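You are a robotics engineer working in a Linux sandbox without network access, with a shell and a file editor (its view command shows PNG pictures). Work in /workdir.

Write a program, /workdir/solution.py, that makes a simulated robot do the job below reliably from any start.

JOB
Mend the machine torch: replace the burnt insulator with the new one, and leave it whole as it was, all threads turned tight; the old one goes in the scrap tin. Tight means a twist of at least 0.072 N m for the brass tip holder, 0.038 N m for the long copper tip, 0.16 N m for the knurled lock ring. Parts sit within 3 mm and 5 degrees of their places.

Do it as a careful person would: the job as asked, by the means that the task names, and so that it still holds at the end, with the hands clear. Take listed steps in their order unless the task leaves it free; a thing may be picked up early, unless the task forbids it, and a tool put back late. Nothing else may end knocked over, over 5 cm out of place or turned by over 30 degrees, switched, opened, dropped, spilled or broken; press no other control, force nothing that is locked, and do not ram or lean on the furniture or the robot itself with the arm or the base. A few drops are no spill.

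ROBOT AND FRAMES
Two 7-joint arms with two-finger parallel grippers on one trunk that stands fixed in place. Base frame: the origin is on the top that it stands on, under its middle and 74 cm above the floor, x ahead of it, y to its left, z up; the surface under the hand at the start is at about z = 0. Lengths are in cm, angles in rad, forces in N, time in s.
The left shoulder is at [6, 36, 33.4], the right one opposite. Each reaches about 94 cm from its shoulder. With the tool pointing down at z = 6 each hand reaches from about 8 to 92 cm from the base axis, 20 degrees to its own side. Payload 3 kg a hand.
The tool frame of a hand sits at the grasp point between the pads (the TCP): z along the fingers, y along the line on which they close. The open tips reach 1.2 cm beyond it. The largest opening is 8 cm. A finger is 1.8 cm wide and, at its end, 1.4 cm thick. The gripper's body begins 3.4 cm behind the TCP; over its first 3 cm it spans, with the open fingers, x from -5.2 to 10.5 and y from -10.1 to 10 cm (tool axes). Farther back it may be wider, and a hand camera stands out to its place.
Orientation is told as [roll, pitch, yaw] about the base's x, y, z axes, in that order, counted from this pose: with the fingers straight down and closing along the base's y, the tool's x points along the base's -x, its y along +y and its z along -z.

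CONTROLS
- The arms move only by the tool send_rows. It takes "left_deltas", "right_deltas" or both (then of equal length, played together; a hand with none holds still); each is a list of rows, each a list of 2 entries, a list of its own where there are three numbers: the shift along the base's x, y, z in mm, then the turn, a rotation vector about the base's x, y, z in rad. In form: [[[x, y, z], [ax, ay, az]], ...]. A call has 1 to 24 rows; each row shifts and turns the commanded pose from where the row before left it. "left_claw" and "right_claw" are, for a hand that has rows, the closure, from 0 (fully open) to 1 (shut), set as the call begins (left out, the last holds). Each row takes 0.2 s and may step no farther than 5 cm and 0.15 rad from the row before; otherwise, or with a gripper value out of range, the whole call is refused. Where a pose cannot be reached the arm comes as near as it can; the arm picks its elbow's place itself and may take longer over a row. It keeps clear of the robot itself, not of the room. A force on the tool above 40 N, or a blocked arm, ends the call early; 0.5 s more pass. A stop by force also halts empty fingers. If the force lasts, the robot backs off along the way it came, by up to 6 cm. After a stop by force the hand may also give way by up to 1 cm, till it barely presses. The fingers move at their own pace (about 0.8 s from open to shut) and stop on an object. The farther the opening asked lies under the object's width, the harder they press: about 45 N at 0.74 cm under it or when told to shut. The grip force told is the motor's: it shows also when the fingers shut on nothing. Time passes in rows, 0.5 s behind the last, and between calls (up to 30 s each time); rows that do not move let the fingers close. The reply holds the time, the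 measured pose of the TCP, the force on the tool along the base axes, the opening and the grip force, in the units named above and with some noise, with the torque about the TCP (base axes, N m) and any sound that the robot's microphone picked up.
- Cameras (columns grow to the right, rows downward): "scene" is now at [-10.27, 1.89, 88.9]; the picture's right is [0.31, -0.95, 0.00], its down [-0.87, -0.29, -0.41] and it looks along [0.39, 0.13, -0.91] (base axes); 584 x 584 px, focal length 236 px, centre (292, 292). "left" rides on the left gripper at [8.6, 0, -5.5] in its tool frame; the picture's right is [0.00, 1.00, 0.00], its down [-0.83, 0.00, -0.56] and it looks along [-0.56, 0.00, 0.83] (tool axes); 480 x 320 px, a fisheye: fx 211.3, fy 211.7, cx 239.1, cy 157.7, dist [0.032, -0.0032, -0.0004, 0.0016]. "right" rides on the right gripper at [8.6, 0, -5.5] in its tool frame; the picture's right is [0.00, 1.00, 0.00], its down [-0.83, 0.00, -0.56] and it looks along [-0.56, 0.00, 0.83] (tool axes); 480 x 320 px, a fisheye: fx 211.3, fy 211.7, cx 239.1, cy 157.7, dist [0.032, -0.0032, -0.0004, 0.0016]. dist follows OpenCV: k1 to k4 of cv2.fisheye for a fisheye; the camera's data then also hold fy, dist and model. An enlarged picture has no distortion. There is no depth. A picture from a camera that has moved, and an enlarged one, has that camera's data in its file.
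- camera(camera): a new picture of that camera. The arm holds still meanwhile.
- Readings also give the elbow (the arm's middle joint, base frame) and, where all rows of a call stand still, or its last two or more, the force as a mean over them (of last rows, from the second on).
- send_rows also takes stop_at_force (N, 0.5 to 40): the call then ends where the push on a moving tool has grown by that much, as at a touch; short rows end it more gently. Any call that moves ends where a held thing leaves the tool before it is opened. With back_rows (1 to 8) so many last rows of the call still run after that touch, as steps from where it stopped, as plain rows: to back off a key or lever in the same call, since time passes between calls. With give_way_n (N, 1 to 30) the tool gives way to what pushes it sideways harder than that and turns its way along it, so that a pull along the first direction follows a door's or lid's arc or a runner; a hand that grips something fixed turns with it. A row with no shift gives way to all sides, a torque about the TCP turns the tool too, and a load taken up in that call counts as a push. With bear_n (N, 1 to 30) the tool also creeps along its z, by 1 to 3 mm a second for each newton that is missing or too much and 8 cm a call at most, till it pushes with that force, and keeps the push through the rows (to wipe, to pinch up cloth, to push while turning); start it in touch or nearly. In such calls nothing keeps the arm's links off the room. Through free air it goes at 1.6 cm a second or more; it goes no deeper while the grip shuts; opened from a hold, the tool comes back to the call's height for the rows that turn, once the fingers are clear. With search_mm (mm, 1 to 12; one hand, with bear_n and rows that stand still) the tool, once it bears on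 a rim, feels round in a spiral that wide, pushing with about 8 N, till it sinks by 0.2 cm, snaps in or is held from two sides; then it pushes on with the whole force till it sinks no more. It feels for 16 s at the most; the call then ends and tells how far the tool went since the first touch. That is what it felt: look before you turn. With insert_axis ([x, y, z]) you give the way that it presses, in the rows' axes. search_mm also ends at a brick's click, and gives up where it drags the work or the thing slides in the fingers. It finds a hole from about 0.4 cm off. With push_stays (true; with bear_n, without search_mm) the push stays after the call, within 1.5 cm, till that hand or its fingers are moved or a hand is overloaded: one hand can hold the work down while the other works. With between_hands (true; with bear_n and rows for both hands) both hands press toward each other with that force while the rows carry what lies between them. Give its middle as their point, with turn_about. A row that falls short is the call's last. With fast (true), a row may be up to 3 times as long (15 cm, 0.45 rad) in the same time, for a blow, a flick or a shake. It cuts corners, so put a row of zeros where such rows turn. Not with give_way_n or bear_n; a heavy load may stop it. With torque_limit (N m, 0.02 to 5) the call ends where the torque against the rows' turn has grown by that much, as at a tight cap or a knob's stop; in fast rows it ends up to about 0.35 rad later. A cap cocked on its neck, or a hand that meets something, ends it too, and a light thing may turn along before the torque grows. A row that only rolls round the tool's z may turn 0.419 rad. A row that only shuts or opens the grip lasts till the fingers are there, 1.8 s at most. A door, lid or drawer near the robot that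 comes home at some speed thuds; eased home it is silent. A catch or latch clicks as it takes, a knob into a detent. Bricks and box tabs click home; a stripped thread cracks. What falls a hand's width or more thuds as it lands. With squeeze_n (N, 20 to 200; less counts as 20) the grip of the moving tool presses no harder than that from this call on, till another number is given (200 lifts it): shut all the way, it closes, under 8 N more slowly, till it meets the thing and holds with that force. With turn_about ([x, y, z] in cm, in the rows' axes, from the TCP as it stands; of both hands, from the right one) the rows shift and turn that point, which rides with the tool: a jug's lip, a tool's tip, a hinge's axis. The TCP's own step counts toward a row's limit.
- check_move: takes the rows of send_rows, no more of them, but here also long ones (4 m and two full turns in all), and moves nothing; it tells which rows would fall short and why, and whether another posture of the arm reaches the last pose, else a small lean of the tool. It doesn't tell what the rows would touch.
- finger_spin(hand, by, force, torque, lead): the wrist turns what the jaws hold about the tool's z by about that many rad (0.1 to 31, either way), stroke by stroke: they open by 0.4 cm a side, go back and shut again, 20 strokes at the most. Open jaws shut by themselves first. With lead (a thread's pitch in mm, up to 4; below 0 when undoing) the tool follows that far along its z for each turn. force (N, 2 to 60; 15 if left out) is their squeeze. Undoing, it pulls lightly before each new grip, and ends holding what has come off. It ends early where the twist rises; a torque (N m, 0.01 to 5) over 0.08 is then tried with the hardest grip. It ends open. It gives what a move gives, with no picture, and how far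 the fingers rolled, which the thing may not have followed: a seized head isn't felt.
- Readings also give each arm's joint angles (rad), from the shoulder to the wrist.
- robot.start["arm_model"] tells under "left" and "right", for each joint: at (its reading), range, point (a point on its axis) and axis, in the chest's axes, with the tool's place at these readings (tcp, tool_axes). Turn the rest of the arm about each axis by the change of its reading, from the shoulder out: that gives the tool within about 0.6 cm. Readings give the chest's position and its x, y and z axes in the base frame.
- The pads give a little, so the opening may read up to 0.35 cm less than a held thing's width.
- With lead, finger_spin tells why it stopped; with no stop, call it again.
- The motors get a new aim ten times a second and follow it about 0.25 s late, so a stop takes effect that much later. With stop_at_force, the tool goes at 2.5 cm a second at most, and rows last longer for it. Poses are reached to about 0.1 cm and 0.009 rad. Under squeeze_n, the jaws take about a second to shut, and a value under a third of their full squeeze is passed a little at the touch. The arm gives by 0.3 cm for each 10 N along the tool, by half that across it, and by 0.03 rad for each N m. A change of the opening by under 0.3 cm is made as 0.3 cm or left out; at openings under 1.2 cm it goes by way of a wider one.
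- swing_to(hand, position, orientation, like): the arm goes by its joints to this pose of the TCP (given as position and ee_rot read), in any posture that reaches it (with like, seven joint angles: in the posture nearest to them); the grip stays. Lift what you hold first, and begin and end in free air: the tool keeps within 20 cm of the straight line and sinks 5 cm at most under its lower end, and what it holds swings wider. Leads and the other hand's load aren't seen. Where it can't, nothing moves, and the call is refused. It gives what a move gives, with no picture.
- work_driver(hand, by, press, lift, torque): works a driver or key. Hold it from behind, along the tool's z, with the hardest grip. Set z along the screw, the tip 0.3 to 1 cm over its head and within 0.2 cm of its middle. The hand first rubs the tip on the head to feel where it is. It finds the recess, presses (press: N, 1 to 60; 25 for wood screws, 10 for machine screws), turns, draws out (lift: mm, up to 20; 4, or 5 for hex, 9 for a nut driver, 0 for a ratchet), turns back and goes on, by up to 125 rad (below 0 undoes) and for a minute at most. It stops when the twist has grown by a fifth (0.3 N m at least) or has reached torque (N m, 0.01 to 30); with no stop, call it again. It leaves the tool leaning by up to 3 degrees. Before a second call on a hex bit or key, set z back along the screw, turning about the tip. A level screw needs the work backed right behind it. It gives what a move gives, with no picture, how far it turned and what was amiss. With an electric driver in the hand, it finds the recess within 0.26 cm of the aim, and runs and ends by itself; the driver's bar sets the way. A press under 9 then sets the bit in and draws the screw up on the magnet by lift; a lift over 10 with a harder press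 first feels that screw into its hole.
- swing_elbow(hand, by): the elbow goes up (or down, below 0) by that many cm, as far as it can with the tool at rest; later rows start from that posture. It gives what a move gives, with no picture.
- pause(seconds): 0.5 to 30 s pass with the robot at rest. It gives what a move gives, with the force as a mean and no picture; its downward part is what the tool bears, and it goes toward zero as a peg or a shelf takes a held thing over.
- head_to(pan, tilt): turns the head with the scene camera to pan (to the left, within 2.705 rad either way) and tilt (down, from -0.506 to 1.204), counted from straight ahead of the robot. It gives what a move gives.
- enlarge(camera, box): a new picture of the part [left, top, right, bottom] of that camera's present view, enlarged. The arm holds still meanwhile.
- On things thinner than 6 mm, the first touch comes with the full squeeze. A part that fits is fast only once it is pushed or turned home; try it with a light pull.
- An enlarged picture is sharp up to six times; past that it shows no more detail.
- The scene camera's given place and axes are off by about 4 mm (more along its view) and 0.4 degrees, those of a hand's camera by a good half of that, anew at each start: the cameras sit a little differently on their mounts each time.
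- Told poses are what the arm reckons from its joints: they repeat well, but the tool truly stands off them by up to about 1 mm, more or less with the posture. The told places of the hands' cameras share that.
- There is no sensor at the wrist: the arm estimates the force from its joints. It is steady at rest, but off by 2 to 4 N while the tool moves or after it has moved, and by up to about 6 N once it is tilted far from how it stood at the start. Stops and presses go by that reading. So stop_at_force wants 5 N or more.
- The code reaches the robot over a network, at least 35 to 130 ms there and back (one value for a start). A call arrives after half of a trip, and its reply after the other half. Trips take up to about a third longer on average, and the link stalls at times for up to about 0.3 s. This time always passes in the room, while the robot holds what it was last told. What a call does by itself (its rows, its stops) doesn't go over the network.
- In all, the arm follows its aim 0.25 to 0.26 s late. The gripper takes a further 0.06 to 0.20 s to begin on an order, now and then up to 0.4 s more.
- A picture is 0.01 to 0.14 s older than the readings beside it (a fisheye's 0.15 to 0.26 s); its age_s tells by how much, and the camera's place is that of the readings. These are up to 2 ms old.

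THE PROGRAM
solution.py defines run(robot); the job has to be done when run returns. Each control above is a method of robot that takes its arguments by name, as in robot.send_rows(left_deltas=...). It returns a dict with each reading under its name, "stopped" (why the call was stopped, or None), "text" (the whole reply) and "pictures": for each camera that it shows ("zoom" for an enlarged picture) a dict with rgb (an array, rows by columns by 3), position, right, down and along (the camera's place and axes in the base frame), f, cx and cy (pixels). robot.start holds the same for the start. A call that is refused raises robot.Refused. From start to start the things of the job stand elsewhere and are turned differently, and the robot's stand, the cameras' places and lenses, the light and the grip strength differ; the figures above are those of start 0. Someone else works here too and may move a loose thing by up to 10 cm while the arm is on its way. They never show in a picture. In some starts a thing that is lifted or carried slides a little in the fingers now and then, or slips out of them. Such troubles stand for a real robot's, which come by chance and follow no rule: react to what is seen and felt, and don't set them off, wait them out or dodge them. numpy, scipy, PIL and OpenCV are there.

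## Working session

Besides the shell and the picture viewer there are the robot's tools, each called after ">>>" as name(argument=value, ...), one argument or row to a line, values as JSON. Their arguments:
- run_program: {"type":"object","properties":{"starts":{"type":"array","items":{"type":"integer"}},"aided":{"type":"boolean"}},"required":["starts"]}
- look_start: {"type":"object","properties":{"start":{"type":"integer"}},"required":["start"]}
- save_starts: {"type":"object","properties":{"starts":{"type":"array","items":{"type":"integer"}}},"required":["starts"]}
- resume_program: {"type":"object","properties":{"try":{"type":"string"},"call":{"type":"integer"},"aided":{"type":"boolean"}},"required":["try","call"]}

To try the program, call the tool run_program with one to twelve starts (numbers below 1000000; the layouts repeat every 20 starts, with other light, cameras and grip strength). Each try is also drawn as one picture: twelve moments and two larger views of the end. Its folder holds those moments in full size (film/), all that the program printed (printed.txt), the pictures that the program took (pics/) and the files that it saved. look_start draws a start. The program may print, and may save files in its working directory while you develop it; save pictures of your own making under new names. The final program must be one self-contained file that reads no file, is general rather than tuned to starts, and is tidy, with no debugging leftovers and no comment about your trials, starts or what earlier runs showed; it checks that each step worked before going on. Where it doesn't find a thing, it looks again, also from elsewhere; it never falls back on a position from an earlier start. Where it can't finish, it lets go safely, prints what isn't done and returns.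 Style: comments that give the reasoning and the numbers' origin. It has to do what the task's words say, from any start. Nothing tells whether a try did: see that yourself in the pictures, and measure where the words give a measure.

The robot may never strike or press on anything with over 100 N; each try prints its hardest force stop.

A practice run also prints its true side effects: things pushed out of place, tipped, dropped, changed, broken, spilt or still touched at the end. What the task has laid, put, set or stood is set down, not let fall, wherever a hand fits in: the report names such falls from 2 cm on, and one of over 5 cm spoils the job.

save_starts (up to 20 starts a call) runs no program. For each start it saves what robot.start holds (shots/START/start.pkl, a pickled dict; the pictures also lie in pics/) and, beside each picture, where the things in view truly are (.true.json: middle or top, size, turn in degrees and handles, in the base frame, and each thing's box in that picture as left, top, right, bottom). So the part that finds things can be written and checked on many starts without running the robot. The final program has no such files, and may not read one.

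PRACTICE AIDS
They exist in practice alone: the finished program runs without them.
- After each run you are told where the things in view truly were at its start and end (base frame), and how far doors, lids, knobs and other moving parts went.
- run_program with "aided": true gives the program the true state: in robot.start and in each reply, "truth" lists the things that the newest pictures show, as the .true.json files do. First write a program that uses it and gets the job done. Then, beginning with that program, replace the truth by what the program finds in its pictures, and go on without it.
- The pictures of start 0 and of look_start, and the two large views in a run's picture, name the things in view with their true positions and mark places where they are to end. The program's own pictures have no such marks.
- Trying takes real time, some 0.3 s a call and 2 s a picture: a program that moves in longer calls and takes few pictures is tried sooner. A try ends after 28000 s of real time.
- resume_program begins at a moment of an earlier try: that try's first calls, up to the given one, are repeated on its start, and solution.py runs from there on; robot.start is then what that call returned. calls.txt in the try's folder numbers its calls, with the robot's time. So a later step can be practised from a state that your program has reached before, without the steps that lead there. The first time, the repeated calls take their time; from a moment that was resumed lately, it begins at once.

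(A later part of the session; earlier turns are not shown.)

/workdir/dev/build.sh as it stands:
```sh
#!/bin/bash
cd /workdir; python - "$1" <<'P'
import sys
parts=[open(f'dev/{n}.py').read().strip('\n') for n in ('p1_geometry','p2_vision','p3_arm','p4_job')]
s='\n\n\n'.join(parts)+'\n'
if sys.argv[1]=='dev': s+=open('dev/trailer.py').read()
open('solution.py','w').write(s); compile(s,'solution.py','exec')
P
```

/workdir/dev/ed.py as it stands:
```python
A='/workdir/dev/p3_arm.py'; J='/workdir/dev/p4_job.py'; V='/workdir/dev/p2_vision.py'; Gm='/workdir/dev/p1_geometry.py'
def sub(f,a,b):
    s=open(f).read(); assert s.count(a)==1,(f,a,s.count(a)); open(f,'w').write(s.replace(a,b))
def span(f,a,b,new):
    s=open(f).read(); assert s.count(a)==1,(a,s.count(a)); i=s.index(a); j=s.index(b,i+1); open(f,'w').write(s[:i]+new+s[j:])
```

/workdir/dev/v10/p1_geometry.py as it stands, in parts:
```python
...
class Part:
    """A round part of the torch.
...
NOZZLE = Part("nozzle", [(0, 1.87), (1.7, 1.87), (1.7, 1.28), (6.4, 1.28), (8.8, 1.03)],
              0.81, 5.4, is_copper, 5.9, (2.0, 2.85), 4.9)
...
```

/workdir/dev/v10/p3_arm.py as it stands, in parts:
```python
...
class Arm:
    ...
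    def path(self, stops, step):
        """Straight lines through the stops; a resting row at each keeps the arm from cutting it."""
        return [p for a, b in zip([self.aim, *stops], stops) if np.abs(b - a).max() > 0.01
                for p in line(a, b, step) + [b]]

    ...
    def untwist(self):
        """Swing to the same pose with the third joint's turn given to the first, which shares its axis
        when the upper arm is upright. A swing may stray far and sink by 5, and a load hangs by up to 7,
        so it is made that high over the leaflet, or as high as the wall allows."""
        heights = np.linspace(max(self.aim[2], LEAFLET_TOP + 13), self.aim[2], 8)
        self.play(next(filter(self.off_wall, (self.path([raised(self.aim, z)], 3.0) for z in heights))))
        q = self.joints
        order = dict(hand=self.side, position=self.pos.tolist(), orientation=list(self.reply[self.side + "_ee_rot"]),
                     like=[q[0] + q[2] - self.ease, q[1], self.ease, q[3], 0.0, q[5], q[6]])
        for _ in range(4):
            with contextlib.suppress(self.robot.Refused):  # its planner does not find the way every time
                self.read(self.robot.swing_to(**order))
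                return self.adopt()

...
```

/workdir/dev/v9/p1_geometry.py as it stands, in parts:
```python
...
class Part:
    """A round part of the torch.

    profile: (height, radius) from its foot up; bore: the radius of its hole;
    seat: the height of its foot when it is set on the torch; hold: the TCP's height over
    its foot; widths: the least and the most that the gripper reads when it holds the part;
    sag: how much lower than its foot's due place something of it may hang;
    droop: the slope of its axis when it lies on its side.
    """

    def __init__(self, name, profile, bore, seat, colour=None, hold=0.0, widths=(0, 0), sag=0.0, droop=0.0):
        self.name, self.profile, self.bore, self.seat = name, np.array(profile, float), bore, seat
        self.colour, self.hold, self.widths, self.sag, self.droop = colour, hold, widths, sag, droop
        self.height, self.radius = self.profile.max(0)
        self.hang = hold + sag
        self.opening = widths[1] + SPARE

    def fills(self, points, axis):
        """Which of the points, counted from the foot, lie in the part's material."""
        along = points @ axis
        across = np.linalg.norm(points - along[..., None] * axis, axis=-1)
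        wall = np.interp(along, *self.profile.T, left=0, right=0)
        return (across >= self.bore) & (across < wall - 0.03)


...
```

```bash
cd /workdir && awk 'length>114{print FILENAME": "FNR": "$0}' dev/p[1-4]*.py; sed -n '/^class Part/,/^class Thread/p' dev/p1_geometry.py | head -70; sed -n '/^def fit_fallen/,/^def level/p' dev/p2_vision.py
```

```text
dev/p3_arm.py: 212:         order = dict(hand=self.side, position=self.pos.tolist(), orientation=list(self.reply[self.side + "_ee_rot"]),
class Part:
    """A round part of the torch.

    profile: (height, radius) from its foot up; bore: the radius of its hole;
    seat: the height of its foot when it is set on the torch; hold: the TCP's height over
    its foot; widths: the least and the most that the gripper reads when it holds the part;
    sag: how much lower than its foot's due place something of it may hang.
    When it has fallen over it has one of its shapes, which all share the outline bare. Of a shape,
    droop is the slope of the axis and waist is how far from the foot the fingers take it.
    """

    def __init__(self, name, profile, bore, seat, colour=None, hold=0.0, widths=(0, 0), sag=0.0):
        self.name, self.profile, self.bore, self.seat = name, np.array(profile, float), bore, seat
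        self.colour, self.hold, self.widths, self.sag = colour, hold, widths, sag
        self.height, self.radius = self.profile.max(0)
        self.hang = hold + sag
        self.opening = widths[1] + SPARE
        self.bare, self.shapes, self.droop, self.waist = self, [self], 0.0, self.height / 2

    def fills(self, points, axis):
        """Which of the points, counted from the foot, lie in the part's material."""
        along = points @ axis
        across = np.linalg.norm(points - along[..., None] * axis, axis=-1)
        wall = np.interp(along, *self.profile.T, left=0, right=0)
        return (across >= self.bore) & (across < wall - 0.03)


# The short parts are held with the finger tips (1.2 beyond the TCP) just over their foot.
OLD = Part("burnt insulator", [(0, 0.96), (1.0, 0.96)], 0.58, 7.0, is_burnt, 1.4, (1.6, 2.1), 0.5)
NEW = Part("new insulator", [(0, 0.96), (1.0, 0.96)], 0.58, 7.0, is_green, 1.4, (1.6, 2.1), 0.5)
DIFFUSER = Part("gas diffuser", [(0, 0.95), (1.6, 0.95)], 0.57, 8.0, is_white, 1.45, (1.6, 2.1), 1.0)
HOLDER = Part("tip holder", [(0, 0.85), (2.2, 0.85), (2.2, 0.47), (3.6, 0.47), (4.4, 0.29)],
              0, 10.15, is_brass, 1.5, (1.35, 1.95), 1.5)
# The nozzle has the loose lock ring round its foot. It is held on its straight wall with its
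# top 0.8 under the gripper's body; the ring sags by 0.9, and it can slide by 4 and still hang on.
NOZZLE = Part("nozzle", [(0, 1.87), (1.7, 1.87), (1.7, 1.28), (6.4, 1.28), (8.8, 1.03)],
              0.81, 5.4, is_copper, 5.9, (2.0, 2.85), 4.9)
# Two outlines that are only looked at: the ring alone, and ring and nozzle screwed down.
RING = Part("lock ring", [(0, 1.87), (1.7, 1.87)], 1.28, 4.55, widths=(3.4, 4.1))
TORCH = Part("torch", [(0, 1.85), (1.7, 1.85), (1.7, 1.28), (7.25, 1.28), (9.65, 1.03)], 0.81, 4.55)


def fallen_nozzle(slide):
    """The nozzle on its side, the ring so far along it. It rests on the ring and on its heavier end.
    The fingers keep 0.5 off the ring, and between it and the open end as long as there is room."""
    wall = NOZZLE.bare.profile
    low, high = ((h, np.interp(h, *wall.T)) for h in (slide, slide + RING.height))
    profile = [p for p in [*wall, low] if 0 <= p[0] <= slide] + [*RING.profile + [slide, 0]]
    shape = Part("nozzle", profile + [p for p in [high, *wall] if p[0] >= high[0]], NOZZLE.bore, 0)
    shape.droop = 0.12 if slide < 3.2 else -0.05
    shape.waist = max(shape.waist, slide + 3.1) if slide < 3.7 else min(shape.waist, slide - 1.4)
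    return shape


NOZZLE.bare = Part("nozzle", [(0, 1.48), (0.3, 1.48), (0.3, 1.28), *NOZZLE.profile[3:]], NOZZLE.bore, 0)
NOZZLE.shapes = [fallen_nozzle(slide) for slide in np.arange(-0.85, 7, 0.25)]


class Thread:
def fit_fallen(view, part, ground, reach, mask, heading):
    """Score, foot, axis and shape of the part, if it lies on its side within reach of a point
    of the ground and points within a sixth of a turn of that heading."""
    shape, middle = part.bare, ground
    stages = [(reach, reach / 12, around(1.05, 0.15), None), (0.4, 0.1, around(0.15, 0.05), None),
              (1.4, 0.14, 0, part.shapes), (0.3, 0.06, around(0.15, 0.025), None), (0.2, 0.04, 0, part.shapes)]
    for reach, step, turns, shapes in stages:
        edges, fits = view.edges(middle, step), []
        for shape, h in itertools.product(shapes or [shape], np.ravel(heading + turns)):
            axis = unit(np.array([np.cos(h), np.sin(h), -shape.droop]))
            z = ground[2] + np.max((shape.profile - [shape.height / 2, 0]) @ [shape.droop, 1])
            middles = at(middle, z) + lattice(around(reach, step), around(reach, step), [0])
            scores = match(view, edges, shape, middles - axis * shape.height / 2, axis, mask)
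            fits.append((scores.max(), middles[scores.argmax()], h, axis, shape))
        score, middle, heading, axis, shape = max(fits, key=lambda fit: fit[0])
    return score, middle - axis * shape.height / 2, axis, shape


def fit_anyhow(view, part, ground, reach):
    """The best fit by outline and colour, upright or fallen: score, foot, axis and shape.
    Only a fine fit tells one end from the other, so opposite headings are sought apart."""
    mask = view.mask(part.colour)
    fits = [(*fit_upright(view, part, ground, reach, mask), part)]
    if fits[0][0] < SURE:
        fits += [fit_fallen(view, part, ground, reach, mask, heading) for heading in np.arange(3) * TURN / 3]
    return max(fits, key=lambda fit: fit[0])


def level(view, part, axis):
```

```bash
cd /workdir && python - <<'E'
import sys; sys.path.insert(0,'dev')
from ed import *
sub(A,'''        q = self.joints
        order = dict(hand=self.side, position=self.pos.tolist(), orientation=list(self.reply[self.side + "_ee_rot"]),
''','''        q, angles = self.joints, self.reply[self.side + "_ee_rot"]
        order = dict(hand=self.side, position=self.pos.tolist(), orientation=list(angles),
''')
sub(V,'''    shape, middle = part.bare, ground
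    stages =''','''    shape, middle = part.bare, ground
    # Two stages find the bare outline; then its shape, its heading and its shape again are refined.
    stages =''')
sub(Gm,'''    When it has fallen over it has one of its shapes, which all share the outline bare. Of a shape,
    droop is the slope of the axis and waist is how far from the foot the fingers take it.
''','''    shapes: the outlines that it may have on its side; bare: what those have in common;
    droop: the slope of its axis then; waist: how far from its foot the fingers then take it.
''')
sub(Gm,'''something of it may hang.
    shapes:''','''something of it may hang;
    shapes:''')
sub(Gm,'''NOZZLE.bare = Part("nozzle", [(0, 1.48), (0.3, 1.48), (0.3, 1.28), *NOZZLE.profile[3:]], NOZZLE.bore, 0)
NOZZLE.shapes''','''# Without the ring the nozzle shows its flange. In a fall the ring may slide anywhere along it.
NOZZLE.bare = Part("nozzle", [(0, 1.48), (0.3, 1.48), (0.3, 1.28), *NOZZLE.profile[3:]], NOZZLE.bore, 0)
NOZZLE.shapes''')
E
sed -i "s/MODE=dict(.*/MODE=dict(slip=0.5, nozzle=0.0, absent=0.0)/" dev/tweak.py; dev/build.sh dev; rm -rf runs/03* runs/040*/v*.pkl
```

```text
(no output)
```

>>> run_program(
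  starts=[44,58,30,31,32,37,48,49,53,54,55,56],
  aided=true,
)

```text
start 44: the program ran to its end; ended at 957 s after 631 calls; force stops 0; side effects: none; picture: runs/045_start44/film.png
truly, at the start (base frame, cm): new insulator middle [16.3, 5.0, 0.5], turned 64.0 degrees; long copper nozzle middle [32.0, 8.0, 9.8], turned -90.0 degrees; long copper tip middle [32.0, 8.0, 12.5], turned -90.0 degrees; knurled lock ring middle [32.0, 8.0, 5.4], turned -90.0 degrees; scrap tin top [26.5, 26.5, 0.4], turned -70.0 degrees; torch leaflet middle [55.2, 3.8, 13.3], turned -93.0 degrees; scrap tin middle [26.5, 26.5, 1.5], turned -70.0 degrees; mug middle [66.0, 56.0, 4.8], turned 50.0 degrees
truly, at the end (base frame, cm): gas diffuser middle [32.0, 8.0, 8.8], turned 23.0 degrees; long copper nozzle middle [37.0, -5.2, 4.4], turned -104.0 degrees; brass tip holder middle [19.4, 10.9, 0.8], turned 91.0 degrees; long copper tip middle [17.6, 10.9, 0.8], turned 91.0 degrees; knurled lock ring middle [36.9, -5.2, 0.9], turned -95.0 degrees; burnt insulator middle [26.6, 26.8, 0.9], turned -99.0 degrees; scrap tin top [26.5, 26.5, 0.4], turned -70.0 degrees; mug middle [66.0, 56.0, 4.8], turned 50.0 degrees; torch leaflet middle [55.2, 3.8, 13.3], turned -93.0 degrees; scrap tin middle [26.5, 26.5, 1.5], turned -70.0 degrees
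Stopped, as the right arm has no free way to [ 54. -42.  38.]. Not done: fit the tip holder, tighten the tip holder, tighten the tip, fit the nozzle, tighten the lock ring, clear the hands.

start 58: the program ran to its end; ended at 1269 s after 757 calls; force stops 0; side effects: none; picture: runs/045_start58/film.png
truly, at the start (base frame, cm): new insulator middle [22.4, -12.4, 0.5], turned 76.0 degrees; long copper nozzle middle [27.0, 3.0, 9.8], turned -90.0 degrees; long copper tip middle [27.0, 3.0, 12.5], turned -90.0 degrees; knurled lock ring middle [27.0, 3.0, 5.4], turned -90.0 degrees; scrap tin top [25.4, 32.1, 0.4], turned -53.0 degrees; torch leaflet middle [53.9, -10.0, 13.3], turned -75.0 degrees; scrap tin middle [25.4, 32.1, 1.5], turned -53.0 degrees; mug middle [61.0, 51.0, 4.8], turned 50.0 degrees
truly, at the end (base frame, cm): new insulator middle [27.0, 2.9, 7.5], turned 13.0 degrees; gas diffuser middle [27.0, 3.0, 8.8], turned -123.0 degrees; long copper nozzle middle [27.0, 3.0, 9.8], turned 178.0 degrees; brass tip holder middle [27.0, 3.0, 10.7], turned -83.0 degrees; knurled lock ring middle [27.0, 3.0, 5.4], turned -159.0 degrees; burnt insulator middle [25.2, 32.0, 0.9], turned -71.0 degrees; scrap tin top [25.4, 32.1, 0.4], turned -53.0 degrees; mug middle [61.0, 51.0, 4.8], turned 50.0 degrees; torch leaflet middle [53.9, -10.0, 13.3], turned -75.0 degrees
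The torch is mended and tight, and the burnt insulator is in the tin.

start 30: the program ran to its end; ended at 1114 s after 580 calls; force stops 0; side effects: none; picture: runs/045_start30/film.png
truly, at the start (base frame, cm): new insulator middle [19.6, -2.7, 0.5], turned -177.0 degrees; long copper nozzle middle [32.0, -2.0, 9.8], turned -90.0 degrees; long copper tip middle [32.0, -2.0, 12.5], turned -90.0 degrees; knurled lock ring middle [32.0, -2.0, 5.4], turned -90.0 degrees; scrap tin top [21.5, 15.8, 0.4], turned -111.0 degrees; torch leaflet middle [57.9, -0.1, 13.3], turned -94.0 degrees; mug middle [66.0, 46.0, 4.8], turned 50.0 degrees; scrap tin middle [21.5, 15.8, 1.5], turned -111.0 degrees
truly, at the end (base frame, cm): gas diffuser middle [32.0, -2.0, 8.8], turned 179.0 degrees; long copper nozzle middle [32.0, -2.0, 9.8], turned 179.0 degrees; brass tip holder middle [32.0, -2.0, 10.7], turned 144.0 degrees; long copper tip middle [32.0, -2.0, 12.5], turned 144.0 degrees; knurled lock ring middle [32.0, -2.0, 5.4], turned 180.0 degrees; burnt insulator middle [21.5, 16.2, 0.9], turned 11.0 degrees; scrap tin top [21.5, 15.8, 0.4], turned -111.0 degrees; mug middle [66.0, 46.0, 4.8], turned 50.0 degrees
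The torch is mended and tight, and the burnt insulator is in the tin.

start 31: the program ran to its end; ended at 1155 s after 568 calls; force stops 0; side effects: none; picture: runs/045_start31/film.png
truly, at the start (base frame, cm): new insulator middle [29.8, -18.3, 0.5], turned -86.0 degrees; long copper nozzle middle [32.0, -2.0, 9.8], turned -90.0 degrees; long copper tip middle [32.0, -2.0, 12.5], turned -90.0 degrees; knurled lock ring middle [32.0, -2.0, 5.4], turned -90.0 degrees; scrap tin top [22.0, 12.1, 0.4], turned -126.0 degrees; mug middle [66.0, 46.0, 4.8], turned 50.0 degrees; torch leaflet middle [59.6, -3.8, 13.3], turned -108.0 degrees
truly, at the end (base frame, cm): new insulator middle [32.0, -2.0, 7.5], turned -128.0 degrees; long copper nozzle middle [32.0, -2.0, 9.8], turned 179.0 degrees; long copper tip middle [32.0, -2.0, 12.5], turned -113.0 degrees; knurled lock ring middle [32.0, -2.0, 5.4], turned -173.0 degrees; burnt insulator middle [22.1, 11.8, 0.9], turned 81.0 degrees; scrap tin top [22.0, 12.1, 0.4], turned -126.0 degrees; mug middle [66.0, 46.0, 4.8], turned 50.0 degrees
The torch is mended and tight, and the burnt insulator is in the tin.

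start 32: the program ran to its end; ended at 1195 s after 615 calls; force stops 0; side effects: none; picture: runs/045_start32/film.png
truly, at the start (base frame, cm): new insulator middle [31.3, -15.4, 0.5], turned -176.0 degrees; long copper nozzle middle [27.0, -2.0, 9.8], turned -90.0 degrees; long copper tip middle [27.0, -2.0, 12.5], turned -90.0 degrees; knurled lock ring middle [27.0, -2.0, 5.4], turned -90.0 degrees; scrap tin top [28.6, 17.0, 0.4], turned -57.0 degrees; torch leaflet middle [55.3, -11.2, 13.3], turned -106.0 degrees; mug middle [61.0, 46.0, 4.8], turned 50.0 degrees; scrap tin middle [28.6, 17.0, 1.5], turned -57.0 degrees
truly, at the end (base frame, cm): new insulator middle [27.0, -2.0, 7.5], turned 88.0 degrees; long copper nozzle middle [27.0, -2.0, 9.8], turned -179.0 degrees; knurled lock ring middle [27.0, -2.0, 5.4], turned -173.0 degrees; burnt insulator middle [28.3, 17.1, 0.9], turned -41.0 degrees; scrap tin top [28.6, 17.0, 0.4], turned -57.0 degrees; mug middle [61.0, 46.0, 4.8], turned 50.0 degrees; torch leaflet middle [55.3, -11.2, 13.3], turned -106.0 degrees
The torch is mended and tight, and the burnt insulator is in the tin.

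start 37: the program ran to its end; ended at 1093 s after 547 calls; force stops 0; side effects: none; picture: runs/045_start37/film.png
truly, at the start (base frame, cm): new insulator middle [24.0, -19.6, 0.5], turned 143.0 degrees; long copper nozzle middle [32.0, -12.0, 9.8], turned -90.0 degrees; long copper tip middle [32.0, -12.0, 12.5], turned -90.0 degrees; knurled lock ring middle [32.0, -12.0, 5.4], turned -90.0 degrees; scrap tin top [44.6, 12.4, 0.4], turned -101.0 degrees; torch leaflet middle [55.3, -22.3, 13.3], turned -77.0 degrees; scrap tin middle [44.6, 12.4, 1.5], turned -101.0 degrees; mug middle [66.0, 36.0, 4.8], turned 50.0 degrees
truly, at the end (base frame, cm): new insulator middle [32.0, -12.0, 7.5], turned -83.0 degrees; gas diffuser middle [32.0, -12.0, 8.8], turned -109.0 degrees; long copper nozzle middle [32.0, -12.0, 9.8], turned 180.0 degrees; brass tip holder middle [32.0, -12.0, 10.7], turned 168.0 degrees; long copper tip middle [32.0, -12.0, 12.5], turned 168.0 degrees; knurled lock ring middle [32.0, -12.0, 5.4], turned -171.0 degrees; burnt insulator middle [44.4, 12.2, 0.9], turned -68.0 degrees; scrap tin top [44.6, 12.4, 0.4], turned -101.0 degrees; torch leaflet middle [55.3, -22.3, 13.3], turned -77.0 degrees; mug middle [66.0, 36.0, 4.8], turned 50.0 degrees
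The torch is mended and tight, and the burnt insulator is in the tin.

start 48: the program ran to its end; ended at 1016 s after 528 calls; force stops 0; side effects: none; picture: runs/045_start48/film.png
truly, at the start (base frame, cm): new insulator middle [33.6, -18.9, 0.5], turned 87.0 degrees; long copper nozzle middle [32.0, 8.0, 9.8], turned -90.0 degrees; long copper tip middle [32.0, 8.0, 12.5], turned -90.0 degrees; knurled lock ring middle [32.0, 8.0, 5.4], turned -90.0 degrees; scrap tin top [36.0, 23.0, 0.4], turned -121.0 degrees; torch leaflet middle [62.1, 13.0, 13.3], turned -102.0 degrees; scrap tin middle [36.0, 23.0, 1.5], turned -121.0 degrees; mug middle [66.0, 56.0, 4.8], turned 50.0 degrees
truly, at the end (base frame, cm): new insulator middle [32.0, 8.0, 7.5], turned 39.0 degrees; long copper nozzle middle [32.0, 8.0, 9.8], turned 180.0 degrees; long copper tip middle [32.0, 8.0, 12.5], turned 26.0 degrees; knurled lock ring middle [32.0, 8.0, 5.4], turned -124.0 degrees; burnt insulator middle [35.9, 23.1, 0.9], turned -33.0 degrees; scrap tin top [36.0, 23.0, 0.4], turned -121.0 degrees; mug middle [66.0, 56.0, 4.8], turned 50.0 degrees; torch leaflet middle [62.1, 13.0, 13.3], turned -102.0 degrees
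The torch is mended and tight, and the burnt insulator is in the tin.

start 49: the program ran to its end; ended at 1215 s after 705 calls; force stops 0; side effects: none; picture: runs/045_start49/film.png
truly, at the start (base frame, cm): new insulator middle [28.9, -24.9, 0.5], turned -65.0 degrees; long copper nozzle middle [32.0, -2.0, 9.8], turned -90.0 degrees; long copper tip middle [32.0, -2.0, 12.5], turned -90.0 degrees; knurled lock ring middle [32.0, -2.0, 5.4], turned -90.0 degrees; scrap tin top [25.0, 20.4, 0.4], turned -106.0 degrees; torch leaflet middle [59.1, -7.3, 13.3], turned -78.0 degrees; mug middle [66.0, 46.0, 4.8], turned 50.0 degrees
truly, at the end (base frame, cm): new insulator middle [32.0, -2.0, 7.5], turned -32.0 degrees; gas diffuser middle [32.0, -2.0, 8.8], turned 95.0 degrees; long copper nozzle middle [32.0, -2.0, 9.8], turned 179.0 degrees; brass tip holder middle [32.0, -2.0, 10.7], turned 173.0 degrees; long copper tip middle [32.0, -2.0, 12.5], turned 173.0 degrees; knurled lock ring middle [32.0, -2.0, 5.4], turned 179.0 degrees; burnt insulator middle [25.4, 20.2, 0.9], turned -144.0 degrees; scrap tin top [25.0, 20.4, 0.4], turned -106.0 degrees; mug middle [66.0, 46.0, 4.8], turned 50.0 degrees
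The torch is mended and tight, and the burnt insulator is in the tin.

start 53: the program ran to its end; ended at 1049 s after 533 calls; force stops 0; side effects: none; picture: runs/045_start53/film.png
truly, at the start (base frame, cm): new insulator middle [36.4, -16.3, 0.5], turned 116.0 degrees; long copper nozzle middle [32.0, -7.0, 9.8], turned -90.0 degrees; long copper tip middle [32.0, -7.0, 12.5], turned -90.0 degrees; knurled lock ring middle [32.0, -7.0, 5.4], turned -90.0 degrees; scrap tin top [23.7, 10.6, 0.4], turned -82.0 degrees; torch leaflet middle [52.8, 6.6, 13.3], turned -92.0 degrees
truly, at the end (base frame, cm): new insulator middle [32.0, -7.0, 7.5], turned 78.0 degrees; gas diffuser middle [32.1, -7.0, 8.8], turned 178.0 degrees; long copper nozzle middle [32.0, -7.0, 9.8], turned 180.0 degrees; brass tip holder middle [32.0, -7.0, 10.7], turned 170.0 degrees; long copper tip middle [32.0, -7.0, 12.5], turned 170.0 degrees; knurled lock ring middle [32.0, -7.0, 5.4], turned 179.0 degrees; burnt insulator middle [23.8, 10.2, 0.9], turned -59.0 degrees; scrap tin top [23.7, 10.6, 0.4], turned -82.0 degrees; mug middle [66.0, 41.0, 4.8], turned 50.0 degrees
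The torch is mended and tight, and the burnt insulator is in the tin.

start 54: the program ran to its end; ended at 1325 s after 741 calls; force stops 0; side effects: none; picture: runs/045_start54/film.png
truly, at the start (base frame, cm): new insulator middle [17.8, -13.5, 0.5], turned -145.0 degrees; long copper nozzle middle [32.0, -7.0, 9.8], turned -90.0 degrees; long copper tip middle [32.0, -7.0, 12.5], turned -90.0 degrees; knurled lock ring middle [32.0, -7.0, 5.4], turned -90.0 degrees; scrap tin top [39.2, 13.6, 0.4], turned -70.0 degrees; mug middle [66.0, 41.0, 4.8], turned 50.0 degrees; torch leaflet middle [61.5, -2.1, 13.3], turned -80.0 degrees; scrap tin middle [39.2, 13.6, 1.5], turned -70.0 degrees
truly, at the end (base frame, cm): new insulator middle [32.1, -7.0, 7.5], turned 157.0 degrees; gas diffuser middle [32.0, -7.0, 8.8], turned 168.0 degrees; long copper nozzle middle [32.0, -7.0, 9.8], turned 177.0 degrees; brass tip holder middle [32.0, -7.0, 10.7], turned 170.0 degrees; long copper tip middle [32.0, -7.0, 12.5], turned 170.0 degrees; knurled lock ring middle [32.0, -7.0, 5.4], turned -174.0 degrees; burnt insulator middle [39.2, 13.3, 0.9], turned -44.0 degrees; scrap tin top [39.2, 13.6, 0.4], turned -70.0 degrees; mug middle [66.0, 41.0, 4.8], turned 50.0 degrees
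The torch is mended and tight, and the burnt insulator is in the tin.

start 55: the program ran to its end; ended at 1269 s after 709 calls; force stops 0; side effects: none; picture: runs/045_start55/film.png
truly, at the start (base frame, cm): new insulator middle [38.3, -13.8, 0.5], turned -38.0 degrees; long copper nozzle middle [27.0, -7.0, 9.8], turned -90.0 degrees; knurled lock ring middle [27.0, -7.0, 5.4], turned -90.0 degrees; scrap tin top [19.4, 15.1, 0.4], turned -102.0 degrees; torch leaflet middle [56.5, -13.1, 13.3], turned -78.0 degrees; mug middle [61.0, 41.0, 4.8], turned 50.0 degrees
truly, at the end (base frame, cm): new insulator middle [27.0, -7.0, 7.5], turned 98.0 degrees; gas diffuser middle [27.0, -7.0, 8.8], turned 172.0 degrees; long copper nozzle middle [27.0, -7.0, 9.8], turned 180.0 degrees; brass tip holder middle [27.0, -7.0, 10.7], turned 167.0 degrees; long copper tip middle [27.0, -7.0, 12.5], turned 167.0 degrees; knurled lock ring middle [27.0, -7.0, 5.4], turned -171.0 degrees; burnt insulator middle [19.1, 15.6, 0.9], turned -80.0 degrees; scrap tin top [19.4, 15.1, 0.4], turned -102.0 degrees; mug middle [61.0, 41.0, 4.8], turned 50.0 degrees; torch leaflet middle [56.5, -13.1, 13.3], turned -78.0 degrees
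The torch is mended and tight, and the burnt insulator is in the tin.

start 56: the program ran to its end; ended at 1140 s after 591 calls; force stops 0; side effects: none; picture: runs/045_start56/film.png
truly, at the start (base frame, cm): new insulator middle [25.2, -22.7, 0.5], turned -105.0 degrees; long copper nozzle middle [32.0, -12.0, 9.8], turned -90.0 degrees; long copper tip middle [32.0, -12.0, 12.5], turned -90.0 degrees; knurled lock ring middle [32.0, -12.0, 5.4], turned -90.0 degrees; scrap tin top [21.8, 13.0, 0.4], turned -90.0 degrees; torch leaflet middle [51.7, -4.0, 13.3], turned -90.0 degrees
truly, at the end (base frame, cm): new insulator middle [32.0, -12.0, 7.5], turned -155.0 degrees; gas diffuser middle [32.0, -12.1, 8.8], turned 143.0 degrees; long copper nozzle middle [32.0, -12.0, 9.8], turned 104.0 degrees; brass tip holder middle [32.0, -12.0, 10.7], turned 168.0 degrees; long copper tip middle [32.0, -12.0, 12.5], turned 168.0 degrees; knurled lock ring middle [32.0, -12.0, 5.4], turned 106.0 degrees; burnt insulator middle [21.4, 12.9, 0.9], turned 178.0 degrees; scrap tin top [21.8, 13.0, 0.4], turned -90.0 degrees; mug middle [66.0, 36.0, 4.8], turned 50.0 degrees
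The torch is mended and tight, and the burnt insulator is in the tin.
```

```bash
cd /workdir && ls dev runs | tail -80 && wc -l dev/p*.py
```

```text
002_start0
003_start7
004_start10
005_start0
006_start0
007_start0
008_start0
009_start0
010_start0
011_start2
012_start0
013_start0
014_start0
015_start0
016_start1
016_start16
016_start4
017_start1
018_start1
018_start4
019_start0
019_start10
019_start11
019_start12
019_start2
019_start3
019_start4
019_start5
019_start6
019_start7
019_start8
019_start9
040_start80
040_start81
040_start82
040_start83
040_start84
040_start85
040_start86
040_start87
040_start88
040_start89
040_start98
040_start99
041_start84
042_start14
042_start18
042_start19
042_start22
042_start25
042_start26
042_start33
042_start35
042_start36
042_start4
042_start8
042_start9
043_start19
044_start19
044_start20
044_start21
044_start22
044_start23
044_start24
044_start25
044_start26
044_start27
044_start28
045_start30
045_start31
045_start32
045_start37
045_start44
045_start48
045_start49
045_start53
045_start54
045_start55
045_start56
045_start58
  288 dev/p1_geometry.py
  228 dev/p2_vision.py
  243 dev/p3_arm.py
  690 dev/p4_job.py
   10 dev/pk.py
 1459 total
```

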